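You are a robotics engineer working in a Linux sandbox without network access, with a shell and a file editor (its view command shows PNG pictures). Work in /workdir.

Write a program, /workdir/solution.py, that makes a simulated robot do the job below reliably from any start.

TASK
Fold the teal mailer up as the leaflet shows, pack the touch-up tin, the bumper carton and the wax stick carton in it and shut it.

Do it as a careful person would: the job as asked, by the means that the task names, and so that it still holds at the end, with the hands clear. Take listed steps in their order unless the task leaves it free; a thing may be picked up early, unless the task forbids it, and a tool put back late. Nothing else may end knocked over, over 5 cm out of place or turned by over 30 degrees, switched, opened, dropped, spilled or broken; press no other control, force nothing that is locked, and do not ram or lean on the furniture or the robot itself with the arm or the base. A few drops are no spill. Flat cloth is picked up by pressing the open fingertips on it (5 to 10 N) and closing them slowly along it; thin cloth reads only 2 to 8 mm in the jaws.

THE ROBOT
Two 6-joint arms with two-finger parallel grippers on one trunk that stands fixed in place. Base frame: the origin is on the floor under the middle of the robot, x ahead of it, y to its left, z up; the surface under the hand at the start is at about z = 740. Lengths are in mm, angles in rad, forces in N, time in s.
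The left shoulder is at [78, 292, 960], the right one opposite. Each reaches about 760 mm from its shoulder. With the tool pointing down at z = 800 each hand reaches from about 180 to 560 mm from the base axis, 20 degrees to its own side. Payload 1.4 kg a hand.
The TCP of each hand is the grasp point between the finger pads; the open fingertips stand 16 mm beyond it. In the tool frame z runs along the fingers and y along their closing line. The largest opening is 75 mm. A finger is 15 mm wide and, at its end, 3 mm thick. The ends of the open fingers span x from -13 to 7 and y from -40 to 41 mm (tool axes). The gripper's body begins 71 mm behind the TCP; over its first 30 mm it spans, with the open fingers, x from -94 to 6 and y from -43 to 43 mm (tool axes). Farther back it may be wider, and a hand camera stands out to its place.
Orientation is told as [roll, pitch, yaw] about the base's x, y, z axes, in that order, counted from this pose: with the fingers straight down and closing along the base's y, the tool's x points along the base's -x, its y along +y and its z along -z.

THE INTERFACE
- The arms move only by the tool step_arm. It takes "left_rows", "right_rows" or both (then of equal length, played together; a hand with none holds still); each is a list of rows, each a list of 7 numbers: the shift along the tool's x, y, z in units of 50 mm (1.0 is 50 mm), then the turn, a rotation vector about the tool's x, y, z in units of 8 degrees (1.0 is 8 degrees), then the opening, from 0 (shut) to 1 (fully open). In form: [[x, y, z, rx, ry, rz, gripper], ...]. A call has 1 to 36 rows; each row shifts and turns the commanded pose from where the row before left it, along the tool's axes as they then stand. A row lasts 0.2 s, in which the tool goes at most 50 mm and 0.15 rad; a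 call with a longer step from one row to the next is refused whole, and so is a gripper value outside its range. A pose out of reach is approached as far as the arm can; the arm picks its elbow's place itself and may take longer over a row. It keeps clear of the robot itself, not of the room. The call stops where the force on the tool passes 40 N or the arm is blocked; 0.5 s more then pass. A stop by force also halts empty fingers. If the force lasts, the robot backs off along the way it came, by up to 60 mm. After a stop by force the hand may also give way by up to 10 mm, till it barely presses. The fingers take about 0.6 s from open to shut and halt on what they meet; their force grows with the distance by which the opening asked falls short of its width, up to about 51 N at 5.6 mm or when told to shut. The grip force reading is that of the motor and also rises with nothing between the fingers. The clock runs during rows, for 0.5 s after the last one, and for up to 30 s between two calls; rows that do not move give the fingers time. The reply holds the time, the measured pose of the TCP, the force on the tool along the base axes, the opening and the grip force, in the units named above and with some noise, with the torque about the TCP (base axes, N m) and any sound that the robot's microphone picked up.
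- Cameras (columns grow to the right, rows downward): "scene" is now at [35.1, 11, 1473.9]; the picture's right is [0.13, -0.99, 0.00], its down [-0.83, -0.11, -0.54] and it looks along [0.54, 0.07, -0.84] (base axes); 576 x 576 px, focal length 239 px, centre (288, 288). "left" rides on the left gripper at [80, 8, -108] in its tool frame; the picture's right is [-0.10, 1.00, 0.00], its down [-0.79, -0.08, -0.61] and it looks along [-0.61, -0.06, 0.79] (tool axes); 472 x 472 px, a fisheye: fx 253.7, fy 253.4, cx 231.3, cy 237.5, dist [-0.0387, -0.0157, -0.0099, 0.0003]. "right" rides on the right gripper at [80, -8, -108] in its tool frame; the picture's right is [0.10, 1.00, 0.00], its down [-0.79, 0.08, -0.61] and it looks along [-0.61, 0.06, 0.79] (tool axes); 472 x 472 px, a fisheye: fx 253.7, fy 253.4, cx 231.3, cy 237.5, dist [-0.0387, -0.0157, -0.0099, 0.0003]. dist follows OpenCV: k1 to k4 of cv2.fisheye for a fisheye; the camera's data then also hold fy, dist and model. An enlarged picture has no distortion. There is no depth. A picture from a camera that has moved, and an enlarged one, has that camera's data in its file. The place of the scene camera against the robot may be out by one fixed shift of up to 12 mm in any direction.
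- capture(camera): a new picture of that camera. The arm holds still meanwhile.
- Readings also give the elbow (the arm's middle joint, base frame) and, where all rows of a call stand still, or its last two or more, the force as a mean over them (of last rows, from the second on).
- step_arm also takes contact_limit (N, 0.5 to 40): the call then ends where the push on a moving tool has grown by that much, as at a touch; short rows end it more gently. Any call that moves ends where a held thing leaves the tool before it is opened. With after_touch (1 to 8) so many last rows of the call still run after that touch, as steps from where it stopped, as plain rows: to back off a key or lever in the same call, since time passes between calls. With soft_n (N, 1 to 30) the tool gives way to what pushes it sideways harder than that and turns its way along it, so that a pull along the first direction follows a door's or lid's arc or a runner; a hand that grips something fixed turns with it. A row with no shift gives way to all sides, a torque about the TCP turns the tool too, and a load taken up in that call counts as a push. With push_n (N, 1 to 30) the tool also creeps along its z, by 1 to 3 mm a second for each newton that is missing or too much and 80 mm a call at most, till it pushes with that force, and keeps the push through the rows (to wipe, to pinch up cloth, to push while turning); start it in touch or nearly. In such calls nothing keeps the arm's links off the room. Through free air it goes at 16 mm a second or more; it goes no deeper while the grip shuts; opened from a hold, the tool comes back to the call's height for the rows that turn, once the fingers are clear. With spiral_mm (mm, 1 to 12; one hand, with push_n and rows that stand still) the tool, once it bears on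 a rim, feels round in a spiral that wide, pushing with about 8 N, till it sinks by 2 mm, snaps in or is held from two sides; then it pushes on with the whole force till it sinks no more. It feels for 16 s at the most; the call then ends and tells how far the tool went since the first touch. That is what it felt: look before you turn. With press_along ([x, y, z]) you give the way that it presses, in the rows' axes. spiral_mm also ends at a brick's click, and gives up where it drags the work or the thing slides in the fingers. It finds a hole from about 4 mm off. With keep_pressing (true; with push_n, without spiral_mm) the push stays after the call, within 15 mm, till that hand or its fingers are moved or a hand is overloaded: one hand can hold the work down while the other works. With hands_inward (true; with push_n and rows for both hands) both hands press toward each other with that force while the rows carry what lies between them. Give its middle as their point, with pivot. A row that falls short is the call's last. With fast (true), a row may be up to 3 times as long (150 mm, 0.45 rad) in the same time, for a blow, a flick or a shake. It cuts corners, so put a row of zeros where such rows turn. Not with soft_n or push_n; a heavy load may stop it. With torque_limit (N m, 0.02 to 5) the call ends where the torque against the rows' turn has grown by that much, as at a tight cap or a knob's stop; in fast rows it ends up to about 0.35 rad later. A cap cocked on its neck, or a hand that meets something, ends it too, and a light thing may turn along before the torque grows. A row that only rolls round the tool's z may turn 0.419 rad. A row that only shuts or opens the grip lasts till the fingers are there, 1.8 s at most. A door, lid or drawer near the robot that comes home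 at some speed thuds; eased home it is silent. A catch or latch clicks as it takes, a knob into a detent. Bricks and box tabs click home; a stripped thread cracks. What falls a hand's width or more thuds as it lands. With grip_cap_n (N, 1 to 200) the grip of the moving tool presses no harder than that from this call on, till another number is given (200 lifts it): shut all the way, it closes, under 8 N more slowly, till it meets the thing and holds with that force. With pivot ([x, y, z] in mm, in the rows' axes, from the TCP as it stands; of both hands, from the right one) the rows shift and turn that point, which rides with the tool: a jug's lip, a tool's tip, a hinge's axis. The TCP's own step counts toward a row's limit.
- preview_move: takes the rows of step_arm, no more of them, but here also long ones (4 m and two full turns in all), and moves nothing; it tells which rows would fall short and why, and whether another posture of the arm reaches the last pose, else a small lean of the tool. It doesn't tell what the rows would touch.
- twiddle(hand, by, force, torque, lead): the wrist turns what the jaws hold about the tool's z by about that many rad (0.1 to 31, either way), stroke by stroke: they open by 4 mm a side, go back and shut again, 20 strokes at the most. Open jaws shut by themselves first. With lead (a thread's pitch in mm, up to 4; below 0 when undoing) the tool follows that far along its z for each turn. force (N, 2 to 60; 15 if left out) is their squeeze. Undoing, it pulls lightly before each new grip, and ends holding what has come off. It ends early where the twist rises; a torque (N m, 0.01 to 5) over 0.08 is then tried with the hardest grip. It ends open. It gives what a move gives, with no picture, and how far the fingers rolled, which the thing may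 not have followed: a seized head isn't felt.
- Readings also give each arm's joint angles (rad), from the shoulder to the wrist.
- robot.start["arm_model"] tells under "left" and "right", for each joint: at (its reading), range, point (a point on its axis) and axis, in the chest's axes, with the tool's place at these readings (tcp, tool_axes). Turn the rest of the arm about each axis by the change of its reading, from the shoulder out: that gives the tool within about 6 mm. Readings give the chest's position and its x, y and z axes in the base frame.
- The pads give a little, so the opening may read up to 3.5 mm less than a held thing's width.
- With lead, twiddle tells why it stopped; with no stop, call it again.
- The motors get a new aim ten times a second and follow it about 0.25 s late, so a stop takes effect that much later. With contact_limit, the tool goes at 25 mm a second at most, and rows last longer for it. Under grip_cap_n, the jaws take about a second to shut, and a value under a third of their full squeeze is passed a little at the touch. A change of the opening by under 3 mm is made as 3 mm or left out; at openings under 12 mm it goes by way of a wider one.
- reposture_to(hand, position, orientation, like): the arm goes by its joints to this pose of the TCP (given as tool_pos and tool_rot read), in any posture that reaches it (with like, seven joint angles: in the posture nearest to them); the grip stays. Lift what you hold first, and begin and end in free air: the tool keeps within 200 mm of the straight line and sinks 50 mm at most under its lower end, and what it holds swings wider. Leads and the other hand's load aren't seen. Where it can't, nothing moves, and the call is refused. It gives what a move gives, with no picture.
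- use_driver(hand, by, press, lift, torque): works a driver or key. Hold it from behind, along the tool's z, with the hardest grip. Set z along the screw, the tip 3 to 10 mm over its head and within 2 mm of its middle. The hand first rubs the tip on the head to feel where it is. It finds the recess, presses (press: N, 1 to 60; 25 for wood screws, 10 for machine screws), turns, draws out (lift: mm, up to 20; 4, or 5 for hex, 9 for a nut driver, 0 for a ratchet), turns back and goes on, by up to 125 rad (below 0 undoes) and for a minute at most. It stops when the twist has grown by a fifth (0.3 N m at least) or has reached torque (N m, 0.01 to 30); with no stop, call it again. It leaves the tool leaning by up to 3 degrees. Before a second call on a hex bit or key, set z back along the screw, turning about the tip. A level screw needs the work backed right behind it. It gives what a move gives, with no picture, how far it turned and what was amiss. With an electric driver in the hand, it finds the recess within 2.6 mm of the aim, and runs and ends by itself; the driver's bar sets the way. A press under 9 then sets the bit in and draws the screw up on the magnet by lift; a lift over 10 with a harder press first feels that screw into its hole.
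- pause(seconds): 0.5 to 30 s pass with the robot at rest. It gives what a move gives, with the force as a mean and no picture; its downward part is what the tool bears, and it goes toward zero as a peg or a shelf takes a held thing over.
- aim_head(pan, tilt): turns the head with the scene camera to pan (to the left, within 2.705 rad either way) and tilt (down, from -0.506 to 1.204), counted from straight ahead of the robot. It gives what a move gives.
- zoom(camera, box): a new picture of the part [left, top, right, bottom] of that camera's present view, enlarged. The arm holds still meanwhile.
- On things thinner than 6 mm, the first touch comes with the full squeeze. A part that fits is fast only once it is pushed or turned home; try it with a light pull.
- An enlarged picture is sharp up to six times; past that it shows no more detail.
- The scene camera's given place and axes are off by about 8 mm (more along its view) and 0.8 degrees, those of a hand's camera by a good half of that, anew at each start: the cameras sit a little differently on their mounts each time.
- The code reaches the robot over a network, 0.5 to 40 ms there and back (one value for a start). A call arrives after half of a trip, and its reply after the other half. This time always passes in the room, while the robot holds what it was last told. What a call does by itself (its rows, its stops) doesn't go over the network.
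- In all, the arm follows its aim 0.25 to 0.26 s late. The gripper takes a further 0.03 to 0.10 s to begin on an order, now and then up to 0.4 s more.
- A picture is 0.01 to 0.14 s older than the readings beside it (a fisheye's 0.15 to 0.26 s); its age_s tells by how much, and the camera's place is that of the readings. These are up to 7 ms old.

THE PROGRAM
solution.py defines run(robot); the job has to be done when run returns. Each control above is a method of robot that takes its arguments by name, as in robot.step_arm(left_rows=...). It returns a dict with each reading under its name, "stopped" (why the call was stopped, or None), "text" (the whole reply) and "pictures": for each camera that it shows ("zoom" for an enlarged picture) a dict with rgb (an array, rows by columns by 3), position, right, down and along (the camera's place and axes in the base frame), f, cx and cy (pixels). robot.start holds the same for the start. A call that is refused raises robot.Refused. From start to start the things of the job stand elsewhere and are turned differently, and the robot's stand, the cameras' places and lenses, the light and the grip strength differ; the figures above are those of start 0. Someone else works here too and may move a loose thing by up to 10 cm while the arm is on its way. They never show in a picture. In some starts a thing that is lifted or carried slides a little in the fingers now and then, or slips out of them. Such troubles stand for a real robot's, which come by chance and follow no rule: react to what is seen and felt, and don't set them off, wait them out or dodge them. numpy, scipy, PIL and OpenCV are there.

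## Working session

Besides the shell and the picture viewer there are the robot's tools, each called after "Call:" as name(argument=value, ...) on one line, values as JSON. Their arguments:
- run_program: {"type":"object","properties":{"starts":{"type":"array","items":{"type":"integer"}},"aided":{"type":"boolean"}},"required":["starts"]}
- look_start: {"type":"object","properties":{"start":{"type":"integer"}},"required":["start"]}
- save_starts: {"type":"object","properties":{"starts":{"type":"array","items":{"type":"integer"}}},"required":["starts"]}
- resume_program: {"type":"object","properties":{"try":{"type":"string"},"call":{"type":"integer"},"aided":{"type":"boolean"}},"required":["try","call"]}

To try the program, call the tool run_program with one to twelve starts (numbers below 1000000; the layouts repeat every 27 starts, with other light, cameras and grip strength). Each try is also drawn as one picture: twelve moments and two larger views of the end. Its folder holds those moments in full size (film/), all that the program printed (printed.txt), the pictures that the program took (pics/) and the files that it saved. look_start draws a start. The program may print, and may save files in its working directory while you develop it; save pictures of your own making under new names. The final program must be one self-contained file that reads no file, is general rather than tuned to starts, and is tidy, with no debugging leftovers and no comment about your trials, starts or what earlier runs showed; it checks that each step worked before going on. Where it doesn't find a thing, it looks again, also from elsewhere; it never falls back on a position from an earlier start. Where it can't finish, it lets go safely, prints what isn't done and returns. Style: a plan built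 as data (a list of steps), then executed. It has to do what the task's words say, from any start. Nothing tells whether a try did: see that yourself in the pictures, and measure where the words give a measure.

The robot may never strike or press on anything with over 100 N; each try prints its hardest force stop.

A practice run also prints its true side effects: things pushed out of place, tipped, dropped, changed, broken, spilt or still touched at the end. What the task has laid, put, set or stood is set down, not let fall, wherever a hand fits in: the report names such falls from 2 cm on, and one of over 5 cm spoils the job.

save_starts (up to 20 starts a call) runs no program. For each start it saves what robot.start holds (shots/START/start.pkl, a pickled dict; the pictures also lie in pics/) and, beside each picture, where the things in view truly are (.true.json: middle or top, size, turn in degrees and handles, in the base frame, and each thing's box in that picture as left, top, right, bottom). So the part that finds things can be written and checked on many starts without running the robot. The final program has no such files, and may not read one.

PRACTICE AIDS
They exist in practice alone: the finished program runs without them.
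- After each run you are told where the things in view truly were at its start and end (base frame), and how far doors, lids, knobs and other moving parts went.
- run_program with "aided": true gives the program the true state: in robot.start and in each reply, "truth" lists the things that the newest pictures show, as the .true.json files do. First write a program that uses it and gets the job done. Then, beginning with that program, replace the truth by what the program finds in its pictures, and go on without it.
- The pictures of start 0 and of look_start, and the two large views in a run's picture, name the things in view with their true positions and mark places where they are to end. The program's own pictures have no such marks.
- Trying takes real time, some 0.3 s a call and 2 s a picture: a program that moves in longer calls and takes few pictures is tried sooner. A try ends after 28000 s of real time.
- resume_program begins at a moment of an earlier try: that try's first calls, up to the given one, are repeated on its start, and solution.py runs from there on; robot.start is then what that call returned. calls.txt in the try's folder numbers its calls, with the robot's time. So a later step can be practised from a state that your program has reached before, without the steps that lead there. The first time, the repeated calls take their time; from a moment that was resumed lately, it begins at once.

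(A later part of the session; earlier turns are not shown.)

```bash
cd /workdir && ls && wc -l src/*.py && cat go.sh && cat dev.py && cat sum.sh stp.sh last.sh
```

```text
balls.npy
base.py
bot.py
card.py
coll.pkl
dev.py
find.py
geo.py
go.sh
last.sh
mont.py
mount.py
old
pics
plan.py
runs
shots
solution.py
src
start0
steps.py
stp.sh
sum.sh
tc.py
things.py
track.py
  133 src/1_geometry.py
  116 src/2_mailer.py
  326 src/3_vision.py
  383 src/4_robot.py
  444 src/5_folding.py
  402 src/6_things.py
  164 src/7_plan.py
 1968 total
#!/bin/bash
# usage: go.sh FROMSTEP|- UPTO [run-prefix] [shake list] : builds solution.py to go on after step number FROMSTEP, prints try and call; go.sh final
cd /workdir; f=""; cat src/*.py > solution.py; [ "$1" = final ] && exit
if [ "$1" != "-" ]; then f=$(ls /workdir/runs/$3*/$1.ck | tail -1); d=$(dirname $f); echo $(basename $d) $(grep "SAVED $1 " $d/log.txt | tail -1); fi
cat dev.py >> solution.py; echo "FROM='$f'; UPTO=$2; SHAKE=[$4]" >> solution.py


# ======== development wrapper ========
import sys, pickle, traceback
from PIL import Image
np.set_printoptions(precision=1,suppress=True,linewidth=170,legacy='1.25')
_log=open('log.txt','w'); _trace=[]; DEV=dict(n=0,truth=[],tang={},told={},tM=None,f=0)
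def log(*a): _log.write(' '.join(str(x) for x in a)+'\n'); _log.flush()
def abbr(k): return ''.join(w[0] for w in k.split()) if ' ' in k else k
def short(name): return name.replace('teal mailer ','').replace('wall top','top').replace(' wall','').replace('lid wing','wing').replace(' flap','')
class Spy:
    def __init__(s,r): s._r=r; s.start=r.start; s.Refused=r.Refused; s.note(r.start)
    def note(s,r):
        DEV['r']=r; t=DEV['truth']=r.get('truth',DEV['truth']); DEV['tang'].update({short(x['name']):x['now'] for x in t if 'now' in x})
        for x in t:
            if x['name']=='teal mailer': DEV['tM']=flat(*x['centre'][:2],x['yaw']); DEV['tilt']=x.get('tilt')
            if x['name'][:3] in('tou','bum','wax'): DEV['tang'][x['name'][:3]]=f"{[int(c) for c in x['centre']]}{x['yaw']:.0f}"+(f"t{x['tilt']}" if x.get('tilt') else '')
    def __getattr__(s,k):
        def call(**a):
            r=getattr(s._r,k)(**a); DEV['n']+=1; s.note(r)
            odd=[k[:60]+':'+str(v)[:110] for k,v in r.items() if not(k.startswith(('left_','right_','chest','head','left joints','right joints','stop')) or k in('text','clock','pictures','truth'))]
            if r.get('stopped') or odd: log('!!',DEV['n'],(r.get('stopped') or '').replace('; the commanded pose is now the measured one','')[:110],*odd)
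            return r
        return call
def caller():
    f=sys._getframe(2)
    while f.f_code.co_name in('go','braced','move','firmly','<lambda>','look','<listcomp>','_w'): f=f.f_back
    return f'{f.f_code.co_name}:{f.f_lineno-f.f_code.co_firstlineno}'
def news():
    Z,last=DEV['tang'],DEV['told']; o=[]; M=DEV['tM']
    if M is not None: Z['m']=f"{M[:2,3].astype(int).tolist()}{yaw_of(M):.0f}"+(f"t{DEV['tilt']}" if DEV.get('tilt') else '')
    for k,x in sorted(Z.items()):
        if (x!=last.get(k)) if isinstance(x,str) else abs(x-last.get(k,0))>=1: o.append(f'{k}{x}'.replace(' ','') if isinstance(x,str) else f'{abbr(k)}={x:.0f}'); last[k]=x
    return ' '.join(o)
def wrapped(owner,name):
    def deco(new):
        old=getattr(owner,name) if owner else globals()[name]
        def _w(*a,**k): return new(old,*a,**k)
        setattr(owner,name,_w) if owner else globals().__setitem__(name,_w)
    return deco
@wrapped(Bot,'move')
def _(old,b,paths,**k):
    who=caller()
    try: old(b,paths,**k)
    finally:
        hs=[h for h in paths if len(paths)==1 or not b.hold or h!=b.hold.hand]; F=b.mailer if b.mailer is not None and k.get('frame') is None else DESK
        log(f"[{DEV['n']}]",who,news(),*[f"| {h[0]} {np.round(apply(inv(F)@b.arms[h].now,b.arms[h].tip)*mirror(h)).astype(int).tolist()} e{np.round(b.miss(h,F)).astype(int).tolist()} g{b.arms[h].gap:.0f}".replace(', ',',') for h in hs])
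        _trace.append(dict(n=DEV['n'],M=DEV['tM'] if DEV['tM'] is not None else b.mailer,ang={k:x for k,x in (DEV['tang'] or b.angles).items() if k in PANELS},q={h:(a.q,a.gap,a.chain.bias,a.chain.shift) for h,a in b.arms.items()}))
@wrapped(None,'best_fit')
def _(old,*a): DEV['fit']=old(*a); return DEV['fit']
def overlay(v,G,ang):
    im=(255*(v.rgb/255)**.75).astype(np.uint8); im[~v.free]=im[~v.free]*.8; r=v.rim(panel_poses(G,ang)); d,ok=v.match(r.pixels,r.normals,3)
    for p,g,o in zip(r.pixels,ok&(abs(d)<1.3),v.usable(r.pixels)):
        if o: cv2.circle(im,tuple(p.astype(int)),1,(255,255,0) if g else (255,0,0),-1)
    return im
@wrapped(Bot,'observe')
def _(old,b,h,v,*a,**k):
    who=caller(); before=b.where(h); M=b.mailer; ang=dict(b.angles); ok=old(b,h,v,*a,**k); f=DEV['fit']; n=DEV['n']
    im=overlay(v,f.pose,f.angles); cv2.putText(im,f'{n} {h[0]} {who}',(3,16),0,.55,(255,255,255),1); Image.fromarray(im).save(f'v{n:03d}.jpg',quality=88)
    log(f'[{n}] see',h[0],who,f.matched.total(),round(agreement(f),2),'' if ok else 'REJECTED',b.where(h)-before,*([f"{abbr(c)}:{b.angles[c]:.0f}/{x:.0f}" for c,x in DEV['tang'].items() if c in PANELS and abs(b.angles[c]-x)>3] if DEV['tang'] else [f"{abbr(c)}~{x:.0f}" for c,x in b.angles.items() if abs(ang[c]-x)>2]))
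    return ok
@wrapped(None,'find_item')
def _(old,v,name,near=None):
    X=old(v,name,near); im=v.rgb.copy(); l,w,h=SIZES[name]; DEV['f']+=1
    if X is not None: cv2.polylines(im,[cv2.convexHull(v.pixels(apply(X,cuboid((-l/2,l/2),(-w/2,w/2),(0,h)))).astype(np.int32))],True,(0,255,0))
    Image.fromarray(im).save(f"f{DEV['n']:03d}{name[0]}.jpg",quality=92); log(f"[{DEV['n']}] find",name[:3],X is not None and (X[:2,3],round(yaw_of(X))),DEV['tang'].get(name[:3].replace('tin','tou'),'')); return X
@wrapped(None,'find_in_box')
def _(old,v,M,name):
    P=old(v,M,name); Image.fromarray(v.rgb).save(f"f{DEV['n']:03d}.jpg",quality=92); log(f"[{DEV['n']}] inbox",name[:3],P is not None and (len(P),P.min(0),P.max(0))); return P
@wrapped(None,'rescan')
def _(old,views,M,ang,cs):
    r=old(views,M,ang,cs)
    if cs: log('rescan',*[f"{abbr(c)}:{ang[c]:.0f}>{r[c]:.0f}/{DEV['tang'].get(c,np.nan):.0f}" for c in cs if abs(r[c]-ang[c])>2 or abs(r[c]-DEV['tang'].get(c,r[c]))>4])
    return r
@wrapped(None,'recover')
def _(old,b): log('RECOVER'); old(b); log('recovered',*[f"{abbr(c)}:{b.angles[c]:.0f}/{x:.0f}" for c,x in DEV['tang'].items() if c in PANELS and abs(b.angles[c]-x)>4])
HOLDS=[s.hold for s in PLAN]
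class Done(Exception): pass
@wrapped(None,'perform')
def _(old,b,step):
    i=PLAN.index(step); log('==',i,step.name)
    try: old(b,step)
    except Trouble as e: log('TROUBLE',i,e); raise
    finally: pickle.dump(_trace,open('trace.pkl','wb'))
    if i in SHAKE: SHAKE.remove(i); raise Trouble('shake')
    d=dict(vars(b),robot=None,hold=b.hold and HOLDS.index(b.hold),arms={h:dict(vars(a),chain=vars(a.chain),motors=vars(a.motors)) for h,a in b.arms.items()})
    pickle.dump((d,DEV['n'],DEV['tang']),open(f'{i}.ck','wb')); log('SAVED',i,DEV['n'])
    if i==UPTO: raise Done()
def load(robot,path):
    b=Bot.__new__(Bot); d,DEV['n'],DEV['tang']=pickle.load(open(path,'rb')); vars(b).update(d); b.robot=robot; b.arms={}; b.hold=None if d['hold'] is None else HOLDS[d['hold']]
    for h,v in d['arms'].items():
        a=b.arms[h]=Arm.__new__(Arm); vars(a).update(v)
        for k in('chain','motors'): c=Chain.__new__(Chain); vars(c).update(v[k]); setattr(a,k,c)
    return b
@wrapped(None,'run')
def _(old,robot):
    robot=Spy(robot)
    try:
        b=load(robot,FROM) if FROM else Bot(robot); first=int(FROM.split('/')[-1][:-3])+1 if FROM else 0
        undone=execute(b,PLAN[first:]); let_go(b)
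        log('FINAL','UNDONE '+undone[0].name if undone else 'ok',f"lid~{b.angles['lid']:.0f}",*[f'{abbr(k)}={x:.0f}' for k,x in sorted(DEV['tang'].items()) if k.split()[-1] in('lid','tuck','wing','top')])
    except Done: pass
    except Exception: log('CRASH',traceback.format_exc()[-900:])
#!/bin/bash
# usage: sum.sh RUN [tail]
for d in /workdir/runs/$1*; do echo "### $(basename $d): $(grep -E '^(==|!!|TROU|FINAL|CRASH)' $d/log.txt | grep -v -e 'held thing left' -e 'heard:click' | awk '/^==/{last=$2;next}{printf "[%s] %s; ",last,substr($0,1,130)}END{print "last:",last}')"; [ "${2:-0}" != 0 ] && tail -$2 $d/log.txt | cut -c1-200; done; true
#!/bin/bash
# usage: stp.sh RUNPREFIX step [step...] : the log of these steps
r=$1; shift
for d in /workdir/runs/$r*; do echo "### $(basename $d)"; for s in "$@"; do awk -v s=$s '/^==/{on=($2==s)} on' $d/log.txt | grep -v -e SAVED  | cut -c1-190; done; done
#!/bin/bash
# usage: last.sh [cols size glob]
d=$(ls -d /workdir/runs/* | tail -1); cd $d; echo $d
[ -z "$NOP" ] && cat log.txt
f=$(ls ${3:-v*.png} 2>/dev/null); [ -n "$f" ] && python3 /workdir/mont.py /tmp/a.png ${1:-4} ${2:-400} $f
```

```bash
cd /workdir && cat src/1_geometry.py src/2_mailer.py src/3_vision.py
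```

```text
"""Folds the teal mailer, packs the tin and the two cartons in it and shuts it.

The mailer is modelled as stiff panels joined by creases. Fitting that model to the teal outline in a picture gives
the mailer's place, the angles of its creases and the errors of the arm that carries the camera. One hand holds the
mailer while the other bends a panel past its goal, so that it springs back to a right angle. PLAN, at the end, lists
the steps and the check of each; after trouble the robot lets go, looks afresh and repeats what is not done.

Lengths are in mm, forces in N and angles in degrees (joint angles in rad). The mailer's frame has its origin under
the middle of the base, with u to the right, v towards the lid and z up. Moves are written for the right hand; the
left hand takes their mirror image.
"""
import contextlib
import itertools
import math
import re
from collections import Counter, namedtuple

import cv2
import numpy as np
from numpy.linalg import inv, norm
from scipy.linalg import block_diag
from scipy.ndimage import map_coordinates
from scipy.optimize import least_squares
from scipy.spatial.transform import Rotation

DEG = np.pi / 180
TABLE = 740
HANDS = ('left', 'right')
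SIDE = {'left': -1, 'right': 1}
OTHER = {'left': 'right', 'right': 'left'}


class Trouble(Exception):
    """A step has not gone as planned."""


# ---- Geometry ----

DOWNWARD = np.diag([-1., 1., -1.])  # the tool's axes when it points straight down


def vec(*values):
    return np.array(values, float)


def cos_sin(angle):
    return vec(math.cos(angle * DEG), math.sin(angle * DEG))


def wrap(angle):
    return (angle + 180) % 360 - 180


def sweep(start, end, count):
    """`count` even steps from `start`, which is left out, to `end`."""
    return np.linspace(start, end, count + 1)[1:]


def mirror(hand):
    return vec(SIDE[hand], 1, 1)


def skew(a):
    return np.array([[0, -a[2], a[1]], [a[2], 0, -a[0]], [-a[1], a[0], 0]])


def rotation(rotvec):
    angle = norm(rotvec)
    K = skew(rotvec / max(angle, 1e-12))
    return np.eye(3) + math.sin(angle) * K + (1 - math.cos(angle)) * K @ K


def rotvec_of(X):
    return Rotation.from_matrix(X[:3, :3]).as_rotvec()


def turn(axis, angle):
    return rotation(np.eye(3)['xyz'.index(axis)] * angle * DEG)


def from_axes(axes):
    """The rotation that is nearest to three rounded axes."""
    return Rotation.from_matrix(np.array(axes, float).T).as_matrix()


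def aim(camera, lean=0, towards=0):
    """A tool orientation: its camera stands at one azimuth, and its fingers lean from straight down towards another."""
    c, s = cos_sin(towards)
    return rotation(vec(s, -c, 0) * lean * DEG) @ turn('z', camera - 180) @ DOWNWARD


def pose(R=np.eye(3), p=(0, 0, 0)):
    X = np.eye(4)
    X[:3, :3], X[:3, 3] = R, p
    return X


def apply(X, points):
    return np.asarray(points, float) @ X[:3, :3].T + X[:3, 3]


def blend(X, Y, t):
    return pose(X[:3, :3] @ rotation(t * rotvec_of(inv(X) @ Y)), X[:3, 3] + t * (Y[:3, 3] - X[:3, 3]))


def flat(x, y, yaw):
    """The pose of something that lies on the table."""
    return pose(turn('z', yaw), (x, y, TABLE))


def yaw_of(X):
    return math.atan2(X[1, 0], X[0, 0]) / DEG


def close(X, Y, distance, angle):
    return norm(X[:2, 3] - Y[:2, 3]) < distance and abs(wrap(yaw_of(X) - yaw_of(Y))) < angle


def cuboid(xs, ys, zs):
    return np.array(list(itertools.product(xs, ys, zs)), float)


def cylinder(a, b, radius, sides=8):
    a, b = vec(*a), vec(*b)
    axis = (b - a) / norm(b - a)
    e = np.cross(axis, (.3, .5, .8))
    ring = np.array([cos_sin(360 * i / sides) for i in range(sides)]) @ (e, np.cross(axis, e)) * radius / norm(e)
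    return np.vstack([a + ring, b + ring])


DESK = flat(0, 0, -90)  # the table in front of the robot, with axes like those of a mailer that lies square to it


# ---- The mailer ----

Panel = namedtuple('Panel', 'parent crease outward outline')
HALF_CARD = 1.35  # half the card's thickness


def mirrored(outline):
    return [(-u, v) for u, v in outline[::-1]]


def blank():
    """The panels as they lie in the flat blank: each has a point on its crease and the direction from there into it."""
    def both(outline):
        return outline + mirrored(outline)

    notch = [(6, -116), (10, -120), (11, -125.3)]
    corner = [(88, 276), (86, 285.5), (81, 292.5), (74, 296.5), (66, 298)]
    tabs = [(247.5, -42), (251, -40), (251, -20), (247.5, -18), (247.5, 18), (251, 20), (251, 40), (247.5, 42)]
    curve = [(100, 128.8), (110, 132.6), (120, 138.3), (130, 146.8), (140, 157.5)]
    panels = {
        'base': Panel(None, (0, 0), (0, 1), both([(103.4, -56.4), (103.4, 56.5)])),
        'front': Panel('base', (0, -56.4), (0, -1), [(0, -114.5)] + both(notch + [(100, -125.3), (100, -56.4)])),
        'back': Panel('base', (0, 56.5), (0, 1), both([(100, 56.5), (100, 125.5)])),
        'lid': Panel('back', (0, 125.5), (0, 1), both([(92.4, 125.5), (92.4, 235)])),
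        'tuck': Panel('lid', (0, 235), (0, 1), both([(88, 235)] + corner)),
    }
    right_side = (
        ('front ear', 'front', [(100, -123.5), (129, -121.5), (153, -107), (153, -64), (149.5, -60.3), (100, -60.3)]),
        ('back ear', 'back', [(100, 60.3), (149.5, 60.3), (153, 64), (153, 107), (129, 121.5), (100, 123.5)]),
        ('outer', 'base', [(103.4, -57), (110, -58), (172.2, -58), (172.2, 58), (110, 58), (103.4, 57)]),
        ('top', 'outer', [(172.2, -56), (179.2, -54), (179.2, 54), (172.2, 56)]),
        ('inner', 'top', [(179.2, -54), (247.5, -51), *tabs, (247.5, 51), (179.2, 54)]),
        ('wing', 'lid', [(92.4, 128), *curve, (152.5, 174), (152.5, 207.5), (92.4, 229)]),
    )
    for hand, side in SIDE.items():
        for name, parent, outline in right_side:
            panels[f'{hand} {name}'] = Panel(parent if parent in panels else f'{hand} {parent}',
                                             (side * outline[0][0], 0), (side, 0),
                                             outline if side > 0 else mirrored(outline))
    return panels


PANELS = blank()
CREASES = list(PANELS)[1:]  # a crease has the name of the panel beyond it
CORNERS = {name: np.array([(u, v, 0) for u, v in panel.outline], float) for name, panel in PANELS.items()}
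OUTLINE = np.vstack(list(CORNERS.values()))
SLOTS = [np.array([(95, 18), (100, 18), (100, 42), (95, 42)]) * (su, sv) for su in (1, -1) for sv in (1, -1)]


def sided(hand, values):
    """Completes names such as 'wing' with the hand's side."""
    return {name if name in PANELS else f'{hand} {name}': x for name, x in values.items()}


def crease_axis(name):
    u, v = PANELS[name].outward
    return vec(v, -u, 0)


def fold(angles):
    """For each panel, the pose that takes its points from the flat blank into the folded mailer."""
    poses = {'base': pose(p=(0, 0, HALF_CARD))}
    for name in CREASES:
        R, point = rotation(crease_axis(name) * angles.get(name, 0) * DEG), vec(*PANELS[name].crease, 0)
        poses[name] = poses[PANELS[name].parent] @ pose(R, point - R @ point)
    return poses


def hangs_on(name, crease):
    return name == crease or name != 'base' and hangs_on(PANELS[name].parent, crease)


def raster(name):
    """A panel's area in the flat blank, on a grid of 1 mm."""
    corners = np.round((CORNERS[name][:, :2] + 310) * 8).astype(np.int32)
    return cv2.fillPoly(np.zeros((620, 620), np.uint8), [corners], 1, shift=3)


def cell(points):
    index = np.clip(points[..., :2] + 310.5, 0, 619).astype(int)
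    return index[..., 1], index[..., 0]


def rim_points():
    """Points along the panels' edges and the slots, each with the number of its panel and its outward normal."""
    rows = []
    for number, (name, panel) in enumerate(PANELS.items()):
        for loop, sign in [(np.array(panel.outline), 1)] + [(slot, -1) for slot in SLOTS if name == 'base']:
            ends = np.roll(loop, -1, 0)
            sign *= np.sign(np.sum(loop[:, 0] * ends[:, 1] - loop[:, 1] * ends[:, 0]))
            for a, b in zip(loop, ends):
                length = norm(b - a)
                along, count = (b - a) / length, max(1, int((length - 3) / 4)) * (length >= 6)
                for i in range(count):
                    u, v = a + along * ((i + .5) / count * (length - 3) + 1.5)
                    if not (abs(u) > 246 and 16 < abs(v) < 44):  # the tabs vanish in the slots
                        rows.append((number, u, v, 0, sign * along[1], -sign * along[0], 0))
    rows = np.array(rows)
    return rows[:, 0].astype(int), rows[:, 1:4], rows[:, 4:]


MOVED_BY = np.array([[hangs_on(name, crease) for crease in CREASES] for name in PANELS])
AREAS = np.array([raster(name) for name in PANELS])
RIM_PANEL, RIM_POINT, RIM_NORMAL = rim_points()
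RIM_IS_CUT = ~AREAS.any(0)[cell(RIM_POINT + 1.6 * RIM_NORMAL)] | (np.abs(RIM_POINT[:, :2]) < (101, 45)).all(1)


def ray_hits(poses, points):
    """For each panel and each ray from the origin through a point: the share of the way at which they meet, or inf."""
    into = inv(poses)
    origin, ray = into[:, None, :3, 3], np.einsum('kij,nj->kni', into[:, :3, :3], points)
    share = -origin[..., 2] / (ray[..., 2] + 1e-12)
    on_panel = AREAS[(np.arange(len(poses))[:, None], *cell(origin + share[..., None] * ray))] > 0
    return np.where(on_panel & (share > 0), share, np.inf)


# ---- Seeing the mailer ----

Rim = namedtuple('Rim', 'panel points pixels normals')
Fit = namedtuple('Fit', 'pose twist covariance angles spread seen matched')
CELL = 4
TABLE_GRID = np.stack(np.meshgrid(np.arange(0, 1000, CELL), np.arange(-700, 700, CELL), TABLE, indexing='ij'), -1)[:, :, 0]


def camera_pose(picture):
    return pose(from_axes([picture['right'], picture['down'], picture['along']]), picture['position'])


class View:
    """A picture with its camera. Pixels that may show the given parts of the robot are not `free`."""

    def __init__(self, picture, place, far_parts=(), near_parts=()):
        self.pose, self.rgb, self.dist = place, picture['rgb'], picture.get('dist')
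        self.focal, self.centre = vec(picture['f'], picture.get('fy', picture['f'])), vec(picture['cx'], picture['cy'])
        self.smooth = cv2.GaussianBlur(self.rgb.astype(np.float32), (0, 0), .7)
        red, green = self.smooth[..., 0], self.smooth[..., 1]
        self.chroma = green - red
        hue = self.chroma / (green + red + 10)
        self.teal = np.clip((hue - .05) / .2, 0, 1)
        grey = ((hue > -.09) & (hue < .14) | (self.smooth.max(2) < 14)).astype(np.uint8)
        grey = cv2.morphologyEx(grey, cv2.MORPH_OPEN, np.ones((5, 5)))
        robot = grey & cv2.dilate(self.cover(far_parts), np.ones((25, 25))) | self.cover(near_parts)
        self.free = cv2.dilate(robot, np.ones((7, 7))) == 0
        if self.dist is not None:
            rows, columns = np.indices(hue.shape)
            self.free &= np.hypot(columns - self.centre[0], rows - self.centre[1]) < 1.02 * self.focal[0]

    def project(self, points):
        """The pixels of points that are given in the camera's frame."""
        if self.dist is None:
            return self.centre + self.focal * points[..., :2] / np.maximum(points[..., 2:], 1)
        radius = norm(points[..., :2], axis=-1, keepdims=True) + 1e-9
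        angle = np.arctan2(radius, points[..., 2:])
        stretch = np.polyval([*self.dist[::-1], 1], np.minimum(angle, 1.3) ** 2)
        return self.centre + self.focal * points[..., :2] / radius * angle * stretch

    def pixels(self, points):
        return self.project(apply(inv(self.pose), points))

    def on_table(self, pixels, height):
        rays = (pixels - self.centre) / self.focal
        if self.dist is not None:
            rays = cv2.fisheye.undistortPoints(rays[:, None], np.eye(3), vec(*self.dist))[:, 0]
        rays = rays @ self.pose[:3, :2].T + self.pose[:3, 2]
        return self.pose[:3, 3] + rays * (TABLE + height - self.pose[2, 3]) / np.minimum(rays[:, 2:], -.05)

    def cover(self, bodies):
        """The pixels that convex bodies cover."""
        mask = np.zeros(self.rgb.shape[:2], np.uint8)
        for corners in bodies:
            corners = apply(inv(self.pose), corners)
            points = (corners[:, None] + corners).reshape(-1, 3) / 2
            pixels = np.clip(self.project(points[points[:, 2] > 15]), -3000, 3000).astype(np.int32)
            if len(pixels) > 2:
                cv2.fillConvexPoly(mask, cv2.convexHull(pixels), 1)
        return mask

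    @staticmethod
    def sample(image, pixels, outside=0):
        return map_coordinates(image, [pixels[..., 1] - .5, pixels[..., 0] - .5], order=1, cval=outside)

    def usable(self, pixels):
        index, size = np.floor(pixels).astype(int), np.array(self.free.shape[::-1])
        column, row = np.moveaxis(np.clip(index, 0, size - 1), -1, 0)
        return ((index > 2) & (index < size - 3)).all(-1) & self.free[row, column]

    def rectified(self, image, grid=TABLE_GRID):
        """The image's values at a grid of points in the room; 0 where they are hidden."""
        points = apply(inv(self.pose), grid)
        pixels = self.project(points)
        shown = self.usable(pixels) & (points[..., 2] > .3 * norm(points, axis=-1))
        return (self.sample(image.astype(np.float32), pixels) * shown).astype(np.float32)

    def rim(self, panels, chosen=True):
        """The edge points that should show, for the panels' poses in the camera's frame."""
        index = np.nonzero(np.broadcast_to(chosen, RIM_PANEL.shape))[0]
        X = panels[RIM_PANEL[index]]
        face, origin = X[:, :3, 2], X[:, :3, 3]
        near_face = -np.sign(np.sum(face * origin, 1))[:, None] * face * HALF_CARD
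        points = np.einsum('nij,nj->ni', X[:, :3, :3], RIM_POINT[index]) + origin + near_face
        outward = np.einsum('nij,nj->ni', X[:, :3, :3], RIM_NORMAL[index])
        pixels = self.project(points)
        normals = (self.project(points + .1 * np.cross(face, outward)) - pixels)[:, ::-1] * (1, -1)
        normals /= norm(normals, axis=1, keepdims=True) + 1e-12
        normals *= np.sign(np.sum(normals * (self.project(points + .1 * outward) - pixels), 1))[:, None]
        distance = norm(points, axis=1)
        hits = ray_hits(panels, points)
        hits[RIM_PANEL[index], np.arange(len(index))] = np.inf
        shown = ((1 - hits.min(0)) * distance < 2) & (points[:, 2] > .3 * distance)
        # Against other card an edge shows only by its brown cut face.
        pixel_size, facing = distance / self.focal[0], -np.sum(outward * points, 1) / distance
        beside = outward + points * (facing / distance)[:, None]
        beside *= (3.5 * pixel_size / (norm(beside, axis=1) + 1e-9))[:, None]
        on_card = ray_hits(panels, points + beside).min(0) < np.inf
        shown &= ~on_card | RIM_IS_CUT[index] & (2 * HALF_CARD * facing > 1.2 * pixel_size)
        return Rim(RIM_PANEL[index][shown], points[shown], pixels[shown], normals[shown])

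    def contrast(self, pixels, normals):
        """How clearly teal ends at these pixels, from 0 to 1."""
        inner, outer = (self.sample(self.chroma, pixels + side * normals) for side in (-2.5, 2.5))
        return np.clip((inner - outer) / (np.abs(inner) + 6), 0, 1) * self.sample(self.teal, pixels - 2.5 * normals)

    def match(self, pixels, normals, reach):
        """How far along its normal the teal ends at each pixel, and whether it does within `reach`."""
        offsets = np.arange(-reach - 2.5, reach + 2.51, .5)
        line = pixels[:, None] + offsets[:, None] * normals[:, None]
        chroma, teal = self.sample(self.chroma, line), self.sample(self.teal, line)
        j = np.arange(5, len(offsets) - 5)
        drop = np.clip((chroma[:, j - 4] - chroma[:, j + 4]) / (np.abs(chroma[:, j - 4]) + 6), 0, 1)
        drop *= teal[:, j - 5] * self.usable(line[:, j])
        before, slope, after = (chroma[:, k - 1] - chroma[:, k + 1] for k in (j - 1, j, j + 1))
        merit = drop * (drop > .3) * (slope >= np.maximum(before, after)) * (slope > 1)
        k, i = j[(merit * (1 - .5 * np.abs(offsets[j]) / reach)).argmax(1)], np.arange(len(pixels))
        excess = chroma[i, k] - (chroma[i, k - 4] + chroma[i, k + 4]) / 2
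        fine = np.clip(excess / np.maximum(chroma[i, k - 1] - chroma[i, k + 1], 1e-3), -1, 1)
        return offsets[k] + fine, merit.max(1) > 0


def panel_poses(mailer, angles):
    return mailer @ np.array(list(fold(angles).values()))


def refine(view, expected, covariance, angles, slack, start=None):
    """Fits the model to the picture's edges.

    `expected` is the mailer's pose in the camera's frame and `covariance` that of its twist; `slack` tells how many
    degrees each crease may differ from `angles`. The fit begins at the pose `start`, if one is given.
    """
    n, current = len(CREASES), expected if start is None else start
    prior = block_diag(np.diag([(slack.get(name, .01) * DEG) ** -2 for name in CREASES]), inv(covariance))
    offset = current @ inv(expected)
    change, fitted = np.r_[np.zeros(n), offset[:3, 3], rotvec_of(offset)], angles
    for reach in (20, 12, 8, 5, 3, 3):
        panels = panel_poses(current, fitted)
        rim = view.rim(panels)
        seen = rim.panel[view.usable(rim.pixels)]
        error, found = view.match(rim.pixels, rim.normals, reach)
        error, (panel, points, pixels, normals) = error[found], (x[found] for x in rim)
        slope = np.stack([np.sum((view.project(points + .1 * e) - pixels) * normals, 1) / .1 for e in np.eye(3)], 1)
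        swings = [np.cross(points - apply(X, (*PANELS[name].crease, 0)), slope) @ X[:3, :3] @ crease_axis(name)
                  for name, X in zip(CREASES, panels[1:])]
        J = np.c_[MOVED_BY[panel] * np.stack(swings, 1), slope, np.cross(points, slope)]
        step = np.zeros(n + 6)
        for softness in (2, 1, 1, 1, 1):
            outlier = 1 + ((error - J @ step) / max(reach / 4, .8) / softness) ** 2
            weight = outlier ** (-1 if reach > 4 else -2) / max(reach / 2, 1.5) ** 2
            information = J.T @ (J * weight[:, None]) + prior
            step = np.linalg.solve(information, J.T @ (weight * error) - prior @ change)
        change += step
        fitted = {name: angles[name] + x / DEG for name, x in zip(CREASES, change)}
        current = pose(rotation(step[n + 3:]), step[n:n + 3]) @ current
    spread, names = inv(information), np.array(list(PANELS))
    return Fit(current, change[n:], spread[n:, n:], fitted, dict(zip(CREASES, np.sqrt(np.diag(spread)) / DEG)),
               Counter(names[seen]), Counter(names[panel[np.abs(error - J @ step) < 1.3]]))


def agreement(fit):
    """The share of the expected edge points that the picture bears out."""
    return fit.matched.total() / max(fit.seen.total(), 90)


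def edge_merit(view, panels, crease):
    """How well the picture shows the edges of all that hangs on a crease."""
    rim = view.rim(panels, MOVED_BY[RIM_PANEL, CREASES.index(crease)])
    contrast = np.max([view.contrast(rim.pixels + shift * rim.normals, rim.normals) for shift in (-2, 0, 2)], 0)
    return np.sum((contrast - .35)[view.usable(rim.pixels)])


def best_fit(view, mailer, covariance, angles, slack, other_place=None):
    """The best of the fits that begin as expected, at another place, and with other angles of the loose creases."""
    expected, start = inv(view.pose) @ mailer, None
    fit = refine(view, expected, covariance, angles, slack)
    if other_place is not None:
        other = refine(view, expected, covariance, angles, slack, inv(view.pose) @ other_place)
        if other.matched.total() > fit.matched.total():
            fit, start = other, inv(view.pose) @ other_place
    for name in CREASES:
        if slack[name] > 3 and fit.matched[name] < .7 * fit.seen[name] + 4:
            low, high = angles[name] - 4 * slack[name], angles[name] + 4 * slack[name]
            trials = np.arange(max(low, -3 if angles[name] >= 0 else -70), min(high, 178), 2.5)
            likeliest = max(trials, key=lambda x: edge_merit(view, panel_poses(fit.pose, {**fit.angles, name: x}), name))
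            other = refine(view, expected, covariance, {**angles, name: likeliest}, slack, start)
            if other.matched.total() > fit.matched.total() + 3:
                fit, angles = other, {**angles, name: likeliest}
    return fit


def search(view, angles, near=None, reach=150, turning=180):
    """The mailer's rough pose: where its outline covers the most teal and the least of anything else."""
    half, eye = 85, view.pose[:3, 3]
    teal = view.rectified(2 * view.teal - 1)
    if near is None:
        near = flat(*TABLE_GRID[np.unravel_index(cv2.blur(np.maximum(teal, 0), (50, 50)).argmax(), teal.shape)][:2], 0)
    allowed, padded = norm(TABLE_GRID - near[:3, 3], axis=-1) < reach, np.pad(teal, half)
    outlines = [apply(X, CORNERS[name]) for name, X in fold(angles).items()]
    best, most = None, 500
    for yaw in yaw_of(near) + np.arange(-turning, turning, 3):
        shape = np.zeros((2 * half + 1,) * 2, np.float32)
        for outline in outlines:
            corners = apply(flat(*near[:2, 3], yaw), outline)
            shadow = eye + (corners - eye) * (eye[2] - TABLE) / np.maximum(eye[2] - corners[:, 2:], 30)
            cv2.fillPoly(shape, [np.round((shadow - near[:3, 3])[:, 1::-1] / CELL + half).astype(np.int32)], 1)
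        score = cv2.matchTemplate(padded, shape, cv2.TM_CCORR) * allowed
        if score.max() > most:
            best, most = flat(*TABLE_GRID[np.unravel_index(score.argmax(), score.shape)][:2], yaw), score.max()
    return best


def rescan(views, mailer, angles, creases):
    """The angles of creases that may stand anywhere: each in turn is set where the outline best covers the teal."""
    gains = [(2 * view.teal - 1) * view.free * (norm(mailer[:3, 3] - view.pose[:3, 3]) / view.focal[0]) ** 2
             for view in views]  # in square millimetres

    def merit(trial):
        panels = [apply(mailer @ X, CORNERS[name]) for name, X in fold(trial).items()]
        total = -3 * sum(abs(trial[name] - angles[name]) for name in creases)
        for view, gain in zip(views, gains):
            mask = np.zeros(gain.shape, np.uint8)
            for corners in panels:
                outline = np.linspace(corners, np.roll(corners, -1, 0), 3, endpoint=False, axis=1).reshape(-1, 3)
                cv2.fillPoly(mask, [np.clip(view.pixels(outline), -3000, 3000).astype(np.int32)], 1)
            total += cv2.mean(gain, mask)[0] * cv2.countNonZero(mask)
        return total

    best = dict(angles)
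    for step, name in itertools.product((12, 12, 3), creases):
        least, most = (-50, 130) if name.endswith(('ear', 'wing')) else (-6, 115)
        trials = [{name: best[name] + step * k} for k in (range(-15, 16) if step > 3 else range(-4, 5))]
        trials = [trial for trial in trials if least < trial[name] < most]
        for child in (c for c in creases if PANELS[c].parent == name and PANELS[c].outward == PANELS[name].outward):
            trials += [{**trial, child: max(best[child] + best[name] - trial[name], 0)} for trial in trials]
        best = max([best] + [{**best, **trial} for trial in trials], key=merit)
    return best


# ---- Seeing the other things ----

SIZES = {'tin': (54, 54, 22), 'wax stick carton': (80, 28, 19), 'bumper carton': (70, 45, 20)}
FAN = np.array([cos_sin(angle) for angle in np.arange(0, 360, 11.25)]).T


def tints(view):
    """The logarithms of red, green and blue, measured against those of the wooden table top."""
    colours = np.log(view.smooth + 5)
    red, green, blue = colours.transpose(2, 0, 1)
    wood = view.free & (red > green) & (red - green < .4) & (green - blue > .2)
    return (colours - np.median(colours[wood if wood.any() else view.free], 0)).transpose(2, 0, 1)


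def colour_mask(view, name):
    red, green, blue = tints(view)
    if name == 'tin':
        return cv2.morphologyEx(((blue - red > .3) & view.free).astype(np.uint8), cv2.MORPH_OPEN, np.ones((5, 5)))
    mask = red - green > .33 if name == 'bumper carton' else (green - blue > .22) & (np.abs(red - green) < .28)
    return cv2.morphologyEx(cv2.medianBlur((mask & view.free).astype(np.uint8), 3), cv2.MORPH_CLOSE, np.ones((13, 13)))


def fit_item(view, name, hull):
    """The pose on the table at which a thing best fills an outline in the picture, and the misfit that is left."""
    length, width, height = SIZES[name]
    shape = (cylinder((0, 0, height - 1), (0, 0, height), length / 2 - 3, 16) if name == 'tin' else
             cuboid((-length / 2, length / 2), (-width / 2, width / 2), (0, height)))
    middle = view.on_table(hull, shape[:, 2].mean()).mean(0)
    scale, extent = view.focal[0] / norm(middle - view.pose[:3, 3]), (hull @ FAN).max(0)

    def gaps(x):
        return np.r_[((view.pixels(apply(flat(*x[:3]), shape)) @ FAN).max(0) + x[3] - extent) / scale, x[3]]

    fits = [least_squares(gaps, vec(*middle[:2], yaw, 0), loss='soft_l1', max_nfev=25)
            for yaw in ((0,) if name == 'tin' else (0, 45, 90, 135))]
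    fit = min(fits, key=lambda f: f.cost)
    return flat(*fit.x[:3]), (np.abs(fit.fun).mean() * scale + max(abs(fit.x[3]) - 2, 0)) / (1 + 1.5 * scale)


def find_item(view, name, near=None):
    """The pose of the tin or a carton on the table, from the outline of its colour; None if it does not show."""
    (red, green, blue), mask, length = tints(view), colour_mask(view, name), SIZES[name][0]
    best, least = None, 2
    for contour in cv2.findContours(mask, cv2.RETR_EXTERNAL, cv2.CHAIN_APPROX_NONE)[0]:
        hull = cv2.convexHull(contour)[:, 0] + .5
        ground = view.on_table(hull, 15)[:, :2]
        middle, size = (ground.min(0) + ground.max(0)) / 2, norm(np.ptp(ground, axis=0))
        if len(contour) < 25 or not (.7 * length < size < 2.6 * length and 150 < middle[0] < 850 and abs(middle[1]) < 680):
            continue
        x, y, w, h = cv2.boundingRect(contour)
        patch = np.s_[y:y + h, x:x + w]
        printed = np.ptp(np.percentile(green[patch][mask[patch] > 0], (10, 95))) > .6 and green[patch].max() > -.4
        if name == 'tin' and (not printed or view.teal[patch].mean() > .3):
            continue
        ring = hull.mean(0) + 1.7 * (contour[:, 0] - hull.mean(0))
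        on_wood = np.mean((np.abs(view.sample(blue - red, ring, 9)) < .25) & (view.sample(green, ring) > -.9))
        if on_wood > .4 if near is None else norm(middle - near[:2, 3]) < 160:
            place, error = fit_item(view, name, hull)
            if error < least:
                best, least = place, error
    return best


def find_in_box(view, mailer, name):
    """The points (u, v) of a thing's top that show between the walls of the box; None if it is not there."""
    grid = np.stack(np.meshgrid(np.arange(-93, 94), np.arange(-28, 54), SIZES[name][2] + 3), -1)[:, :, 0]
    mask = colour_mask(view, name)
    if name == 'tin':  # its label is bluer than the card
        _, green, blue = tints(view)
        mask = blue - green > np.median((blue - green)[view.teal > .9]) + .2
    mask = (view.rectified(mask, apply(mailer, grid)) > .5).astype(np.uint8)
    mask = cv2.morphologyEx(cv2.morphologyEx(mask, cv2.MORPH_OPEN, np.ones((3, 3))), cv2.MORPH_CLOSE, np.ones((17, 17)))
    _, labels, stats, _ = cv2.connectedComponentsWithStats(mask)
    areas = stats[1:, cv2.CC_STAT_AREA]
    return grid[labels == 1 + areas.argmax()][:, :2] if areas.max(initial=0) > 400 else None


def find_leaflet(view):
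    """How far ahead the foot of the leaflet stands; None if it does not show."""
    red, _, blue = tints(view)
    paper = (view.rectified((blue - red > .35) & (red > -.25)) > .5).astype(np.uint8)
    paper = cv2.morphologyEx(paper, cv2.MORPH_OPEN, np.ones((1, 12)))
    paper *= (TABLE_GRID[..., 0] > 450) & (np.abs(TABLE_GRID[..., 1]) < 400)
    rows = np.nonzero(paper.sum(1) > 10)[0]
    return CELL * rows[0] if len(rows) else None
```

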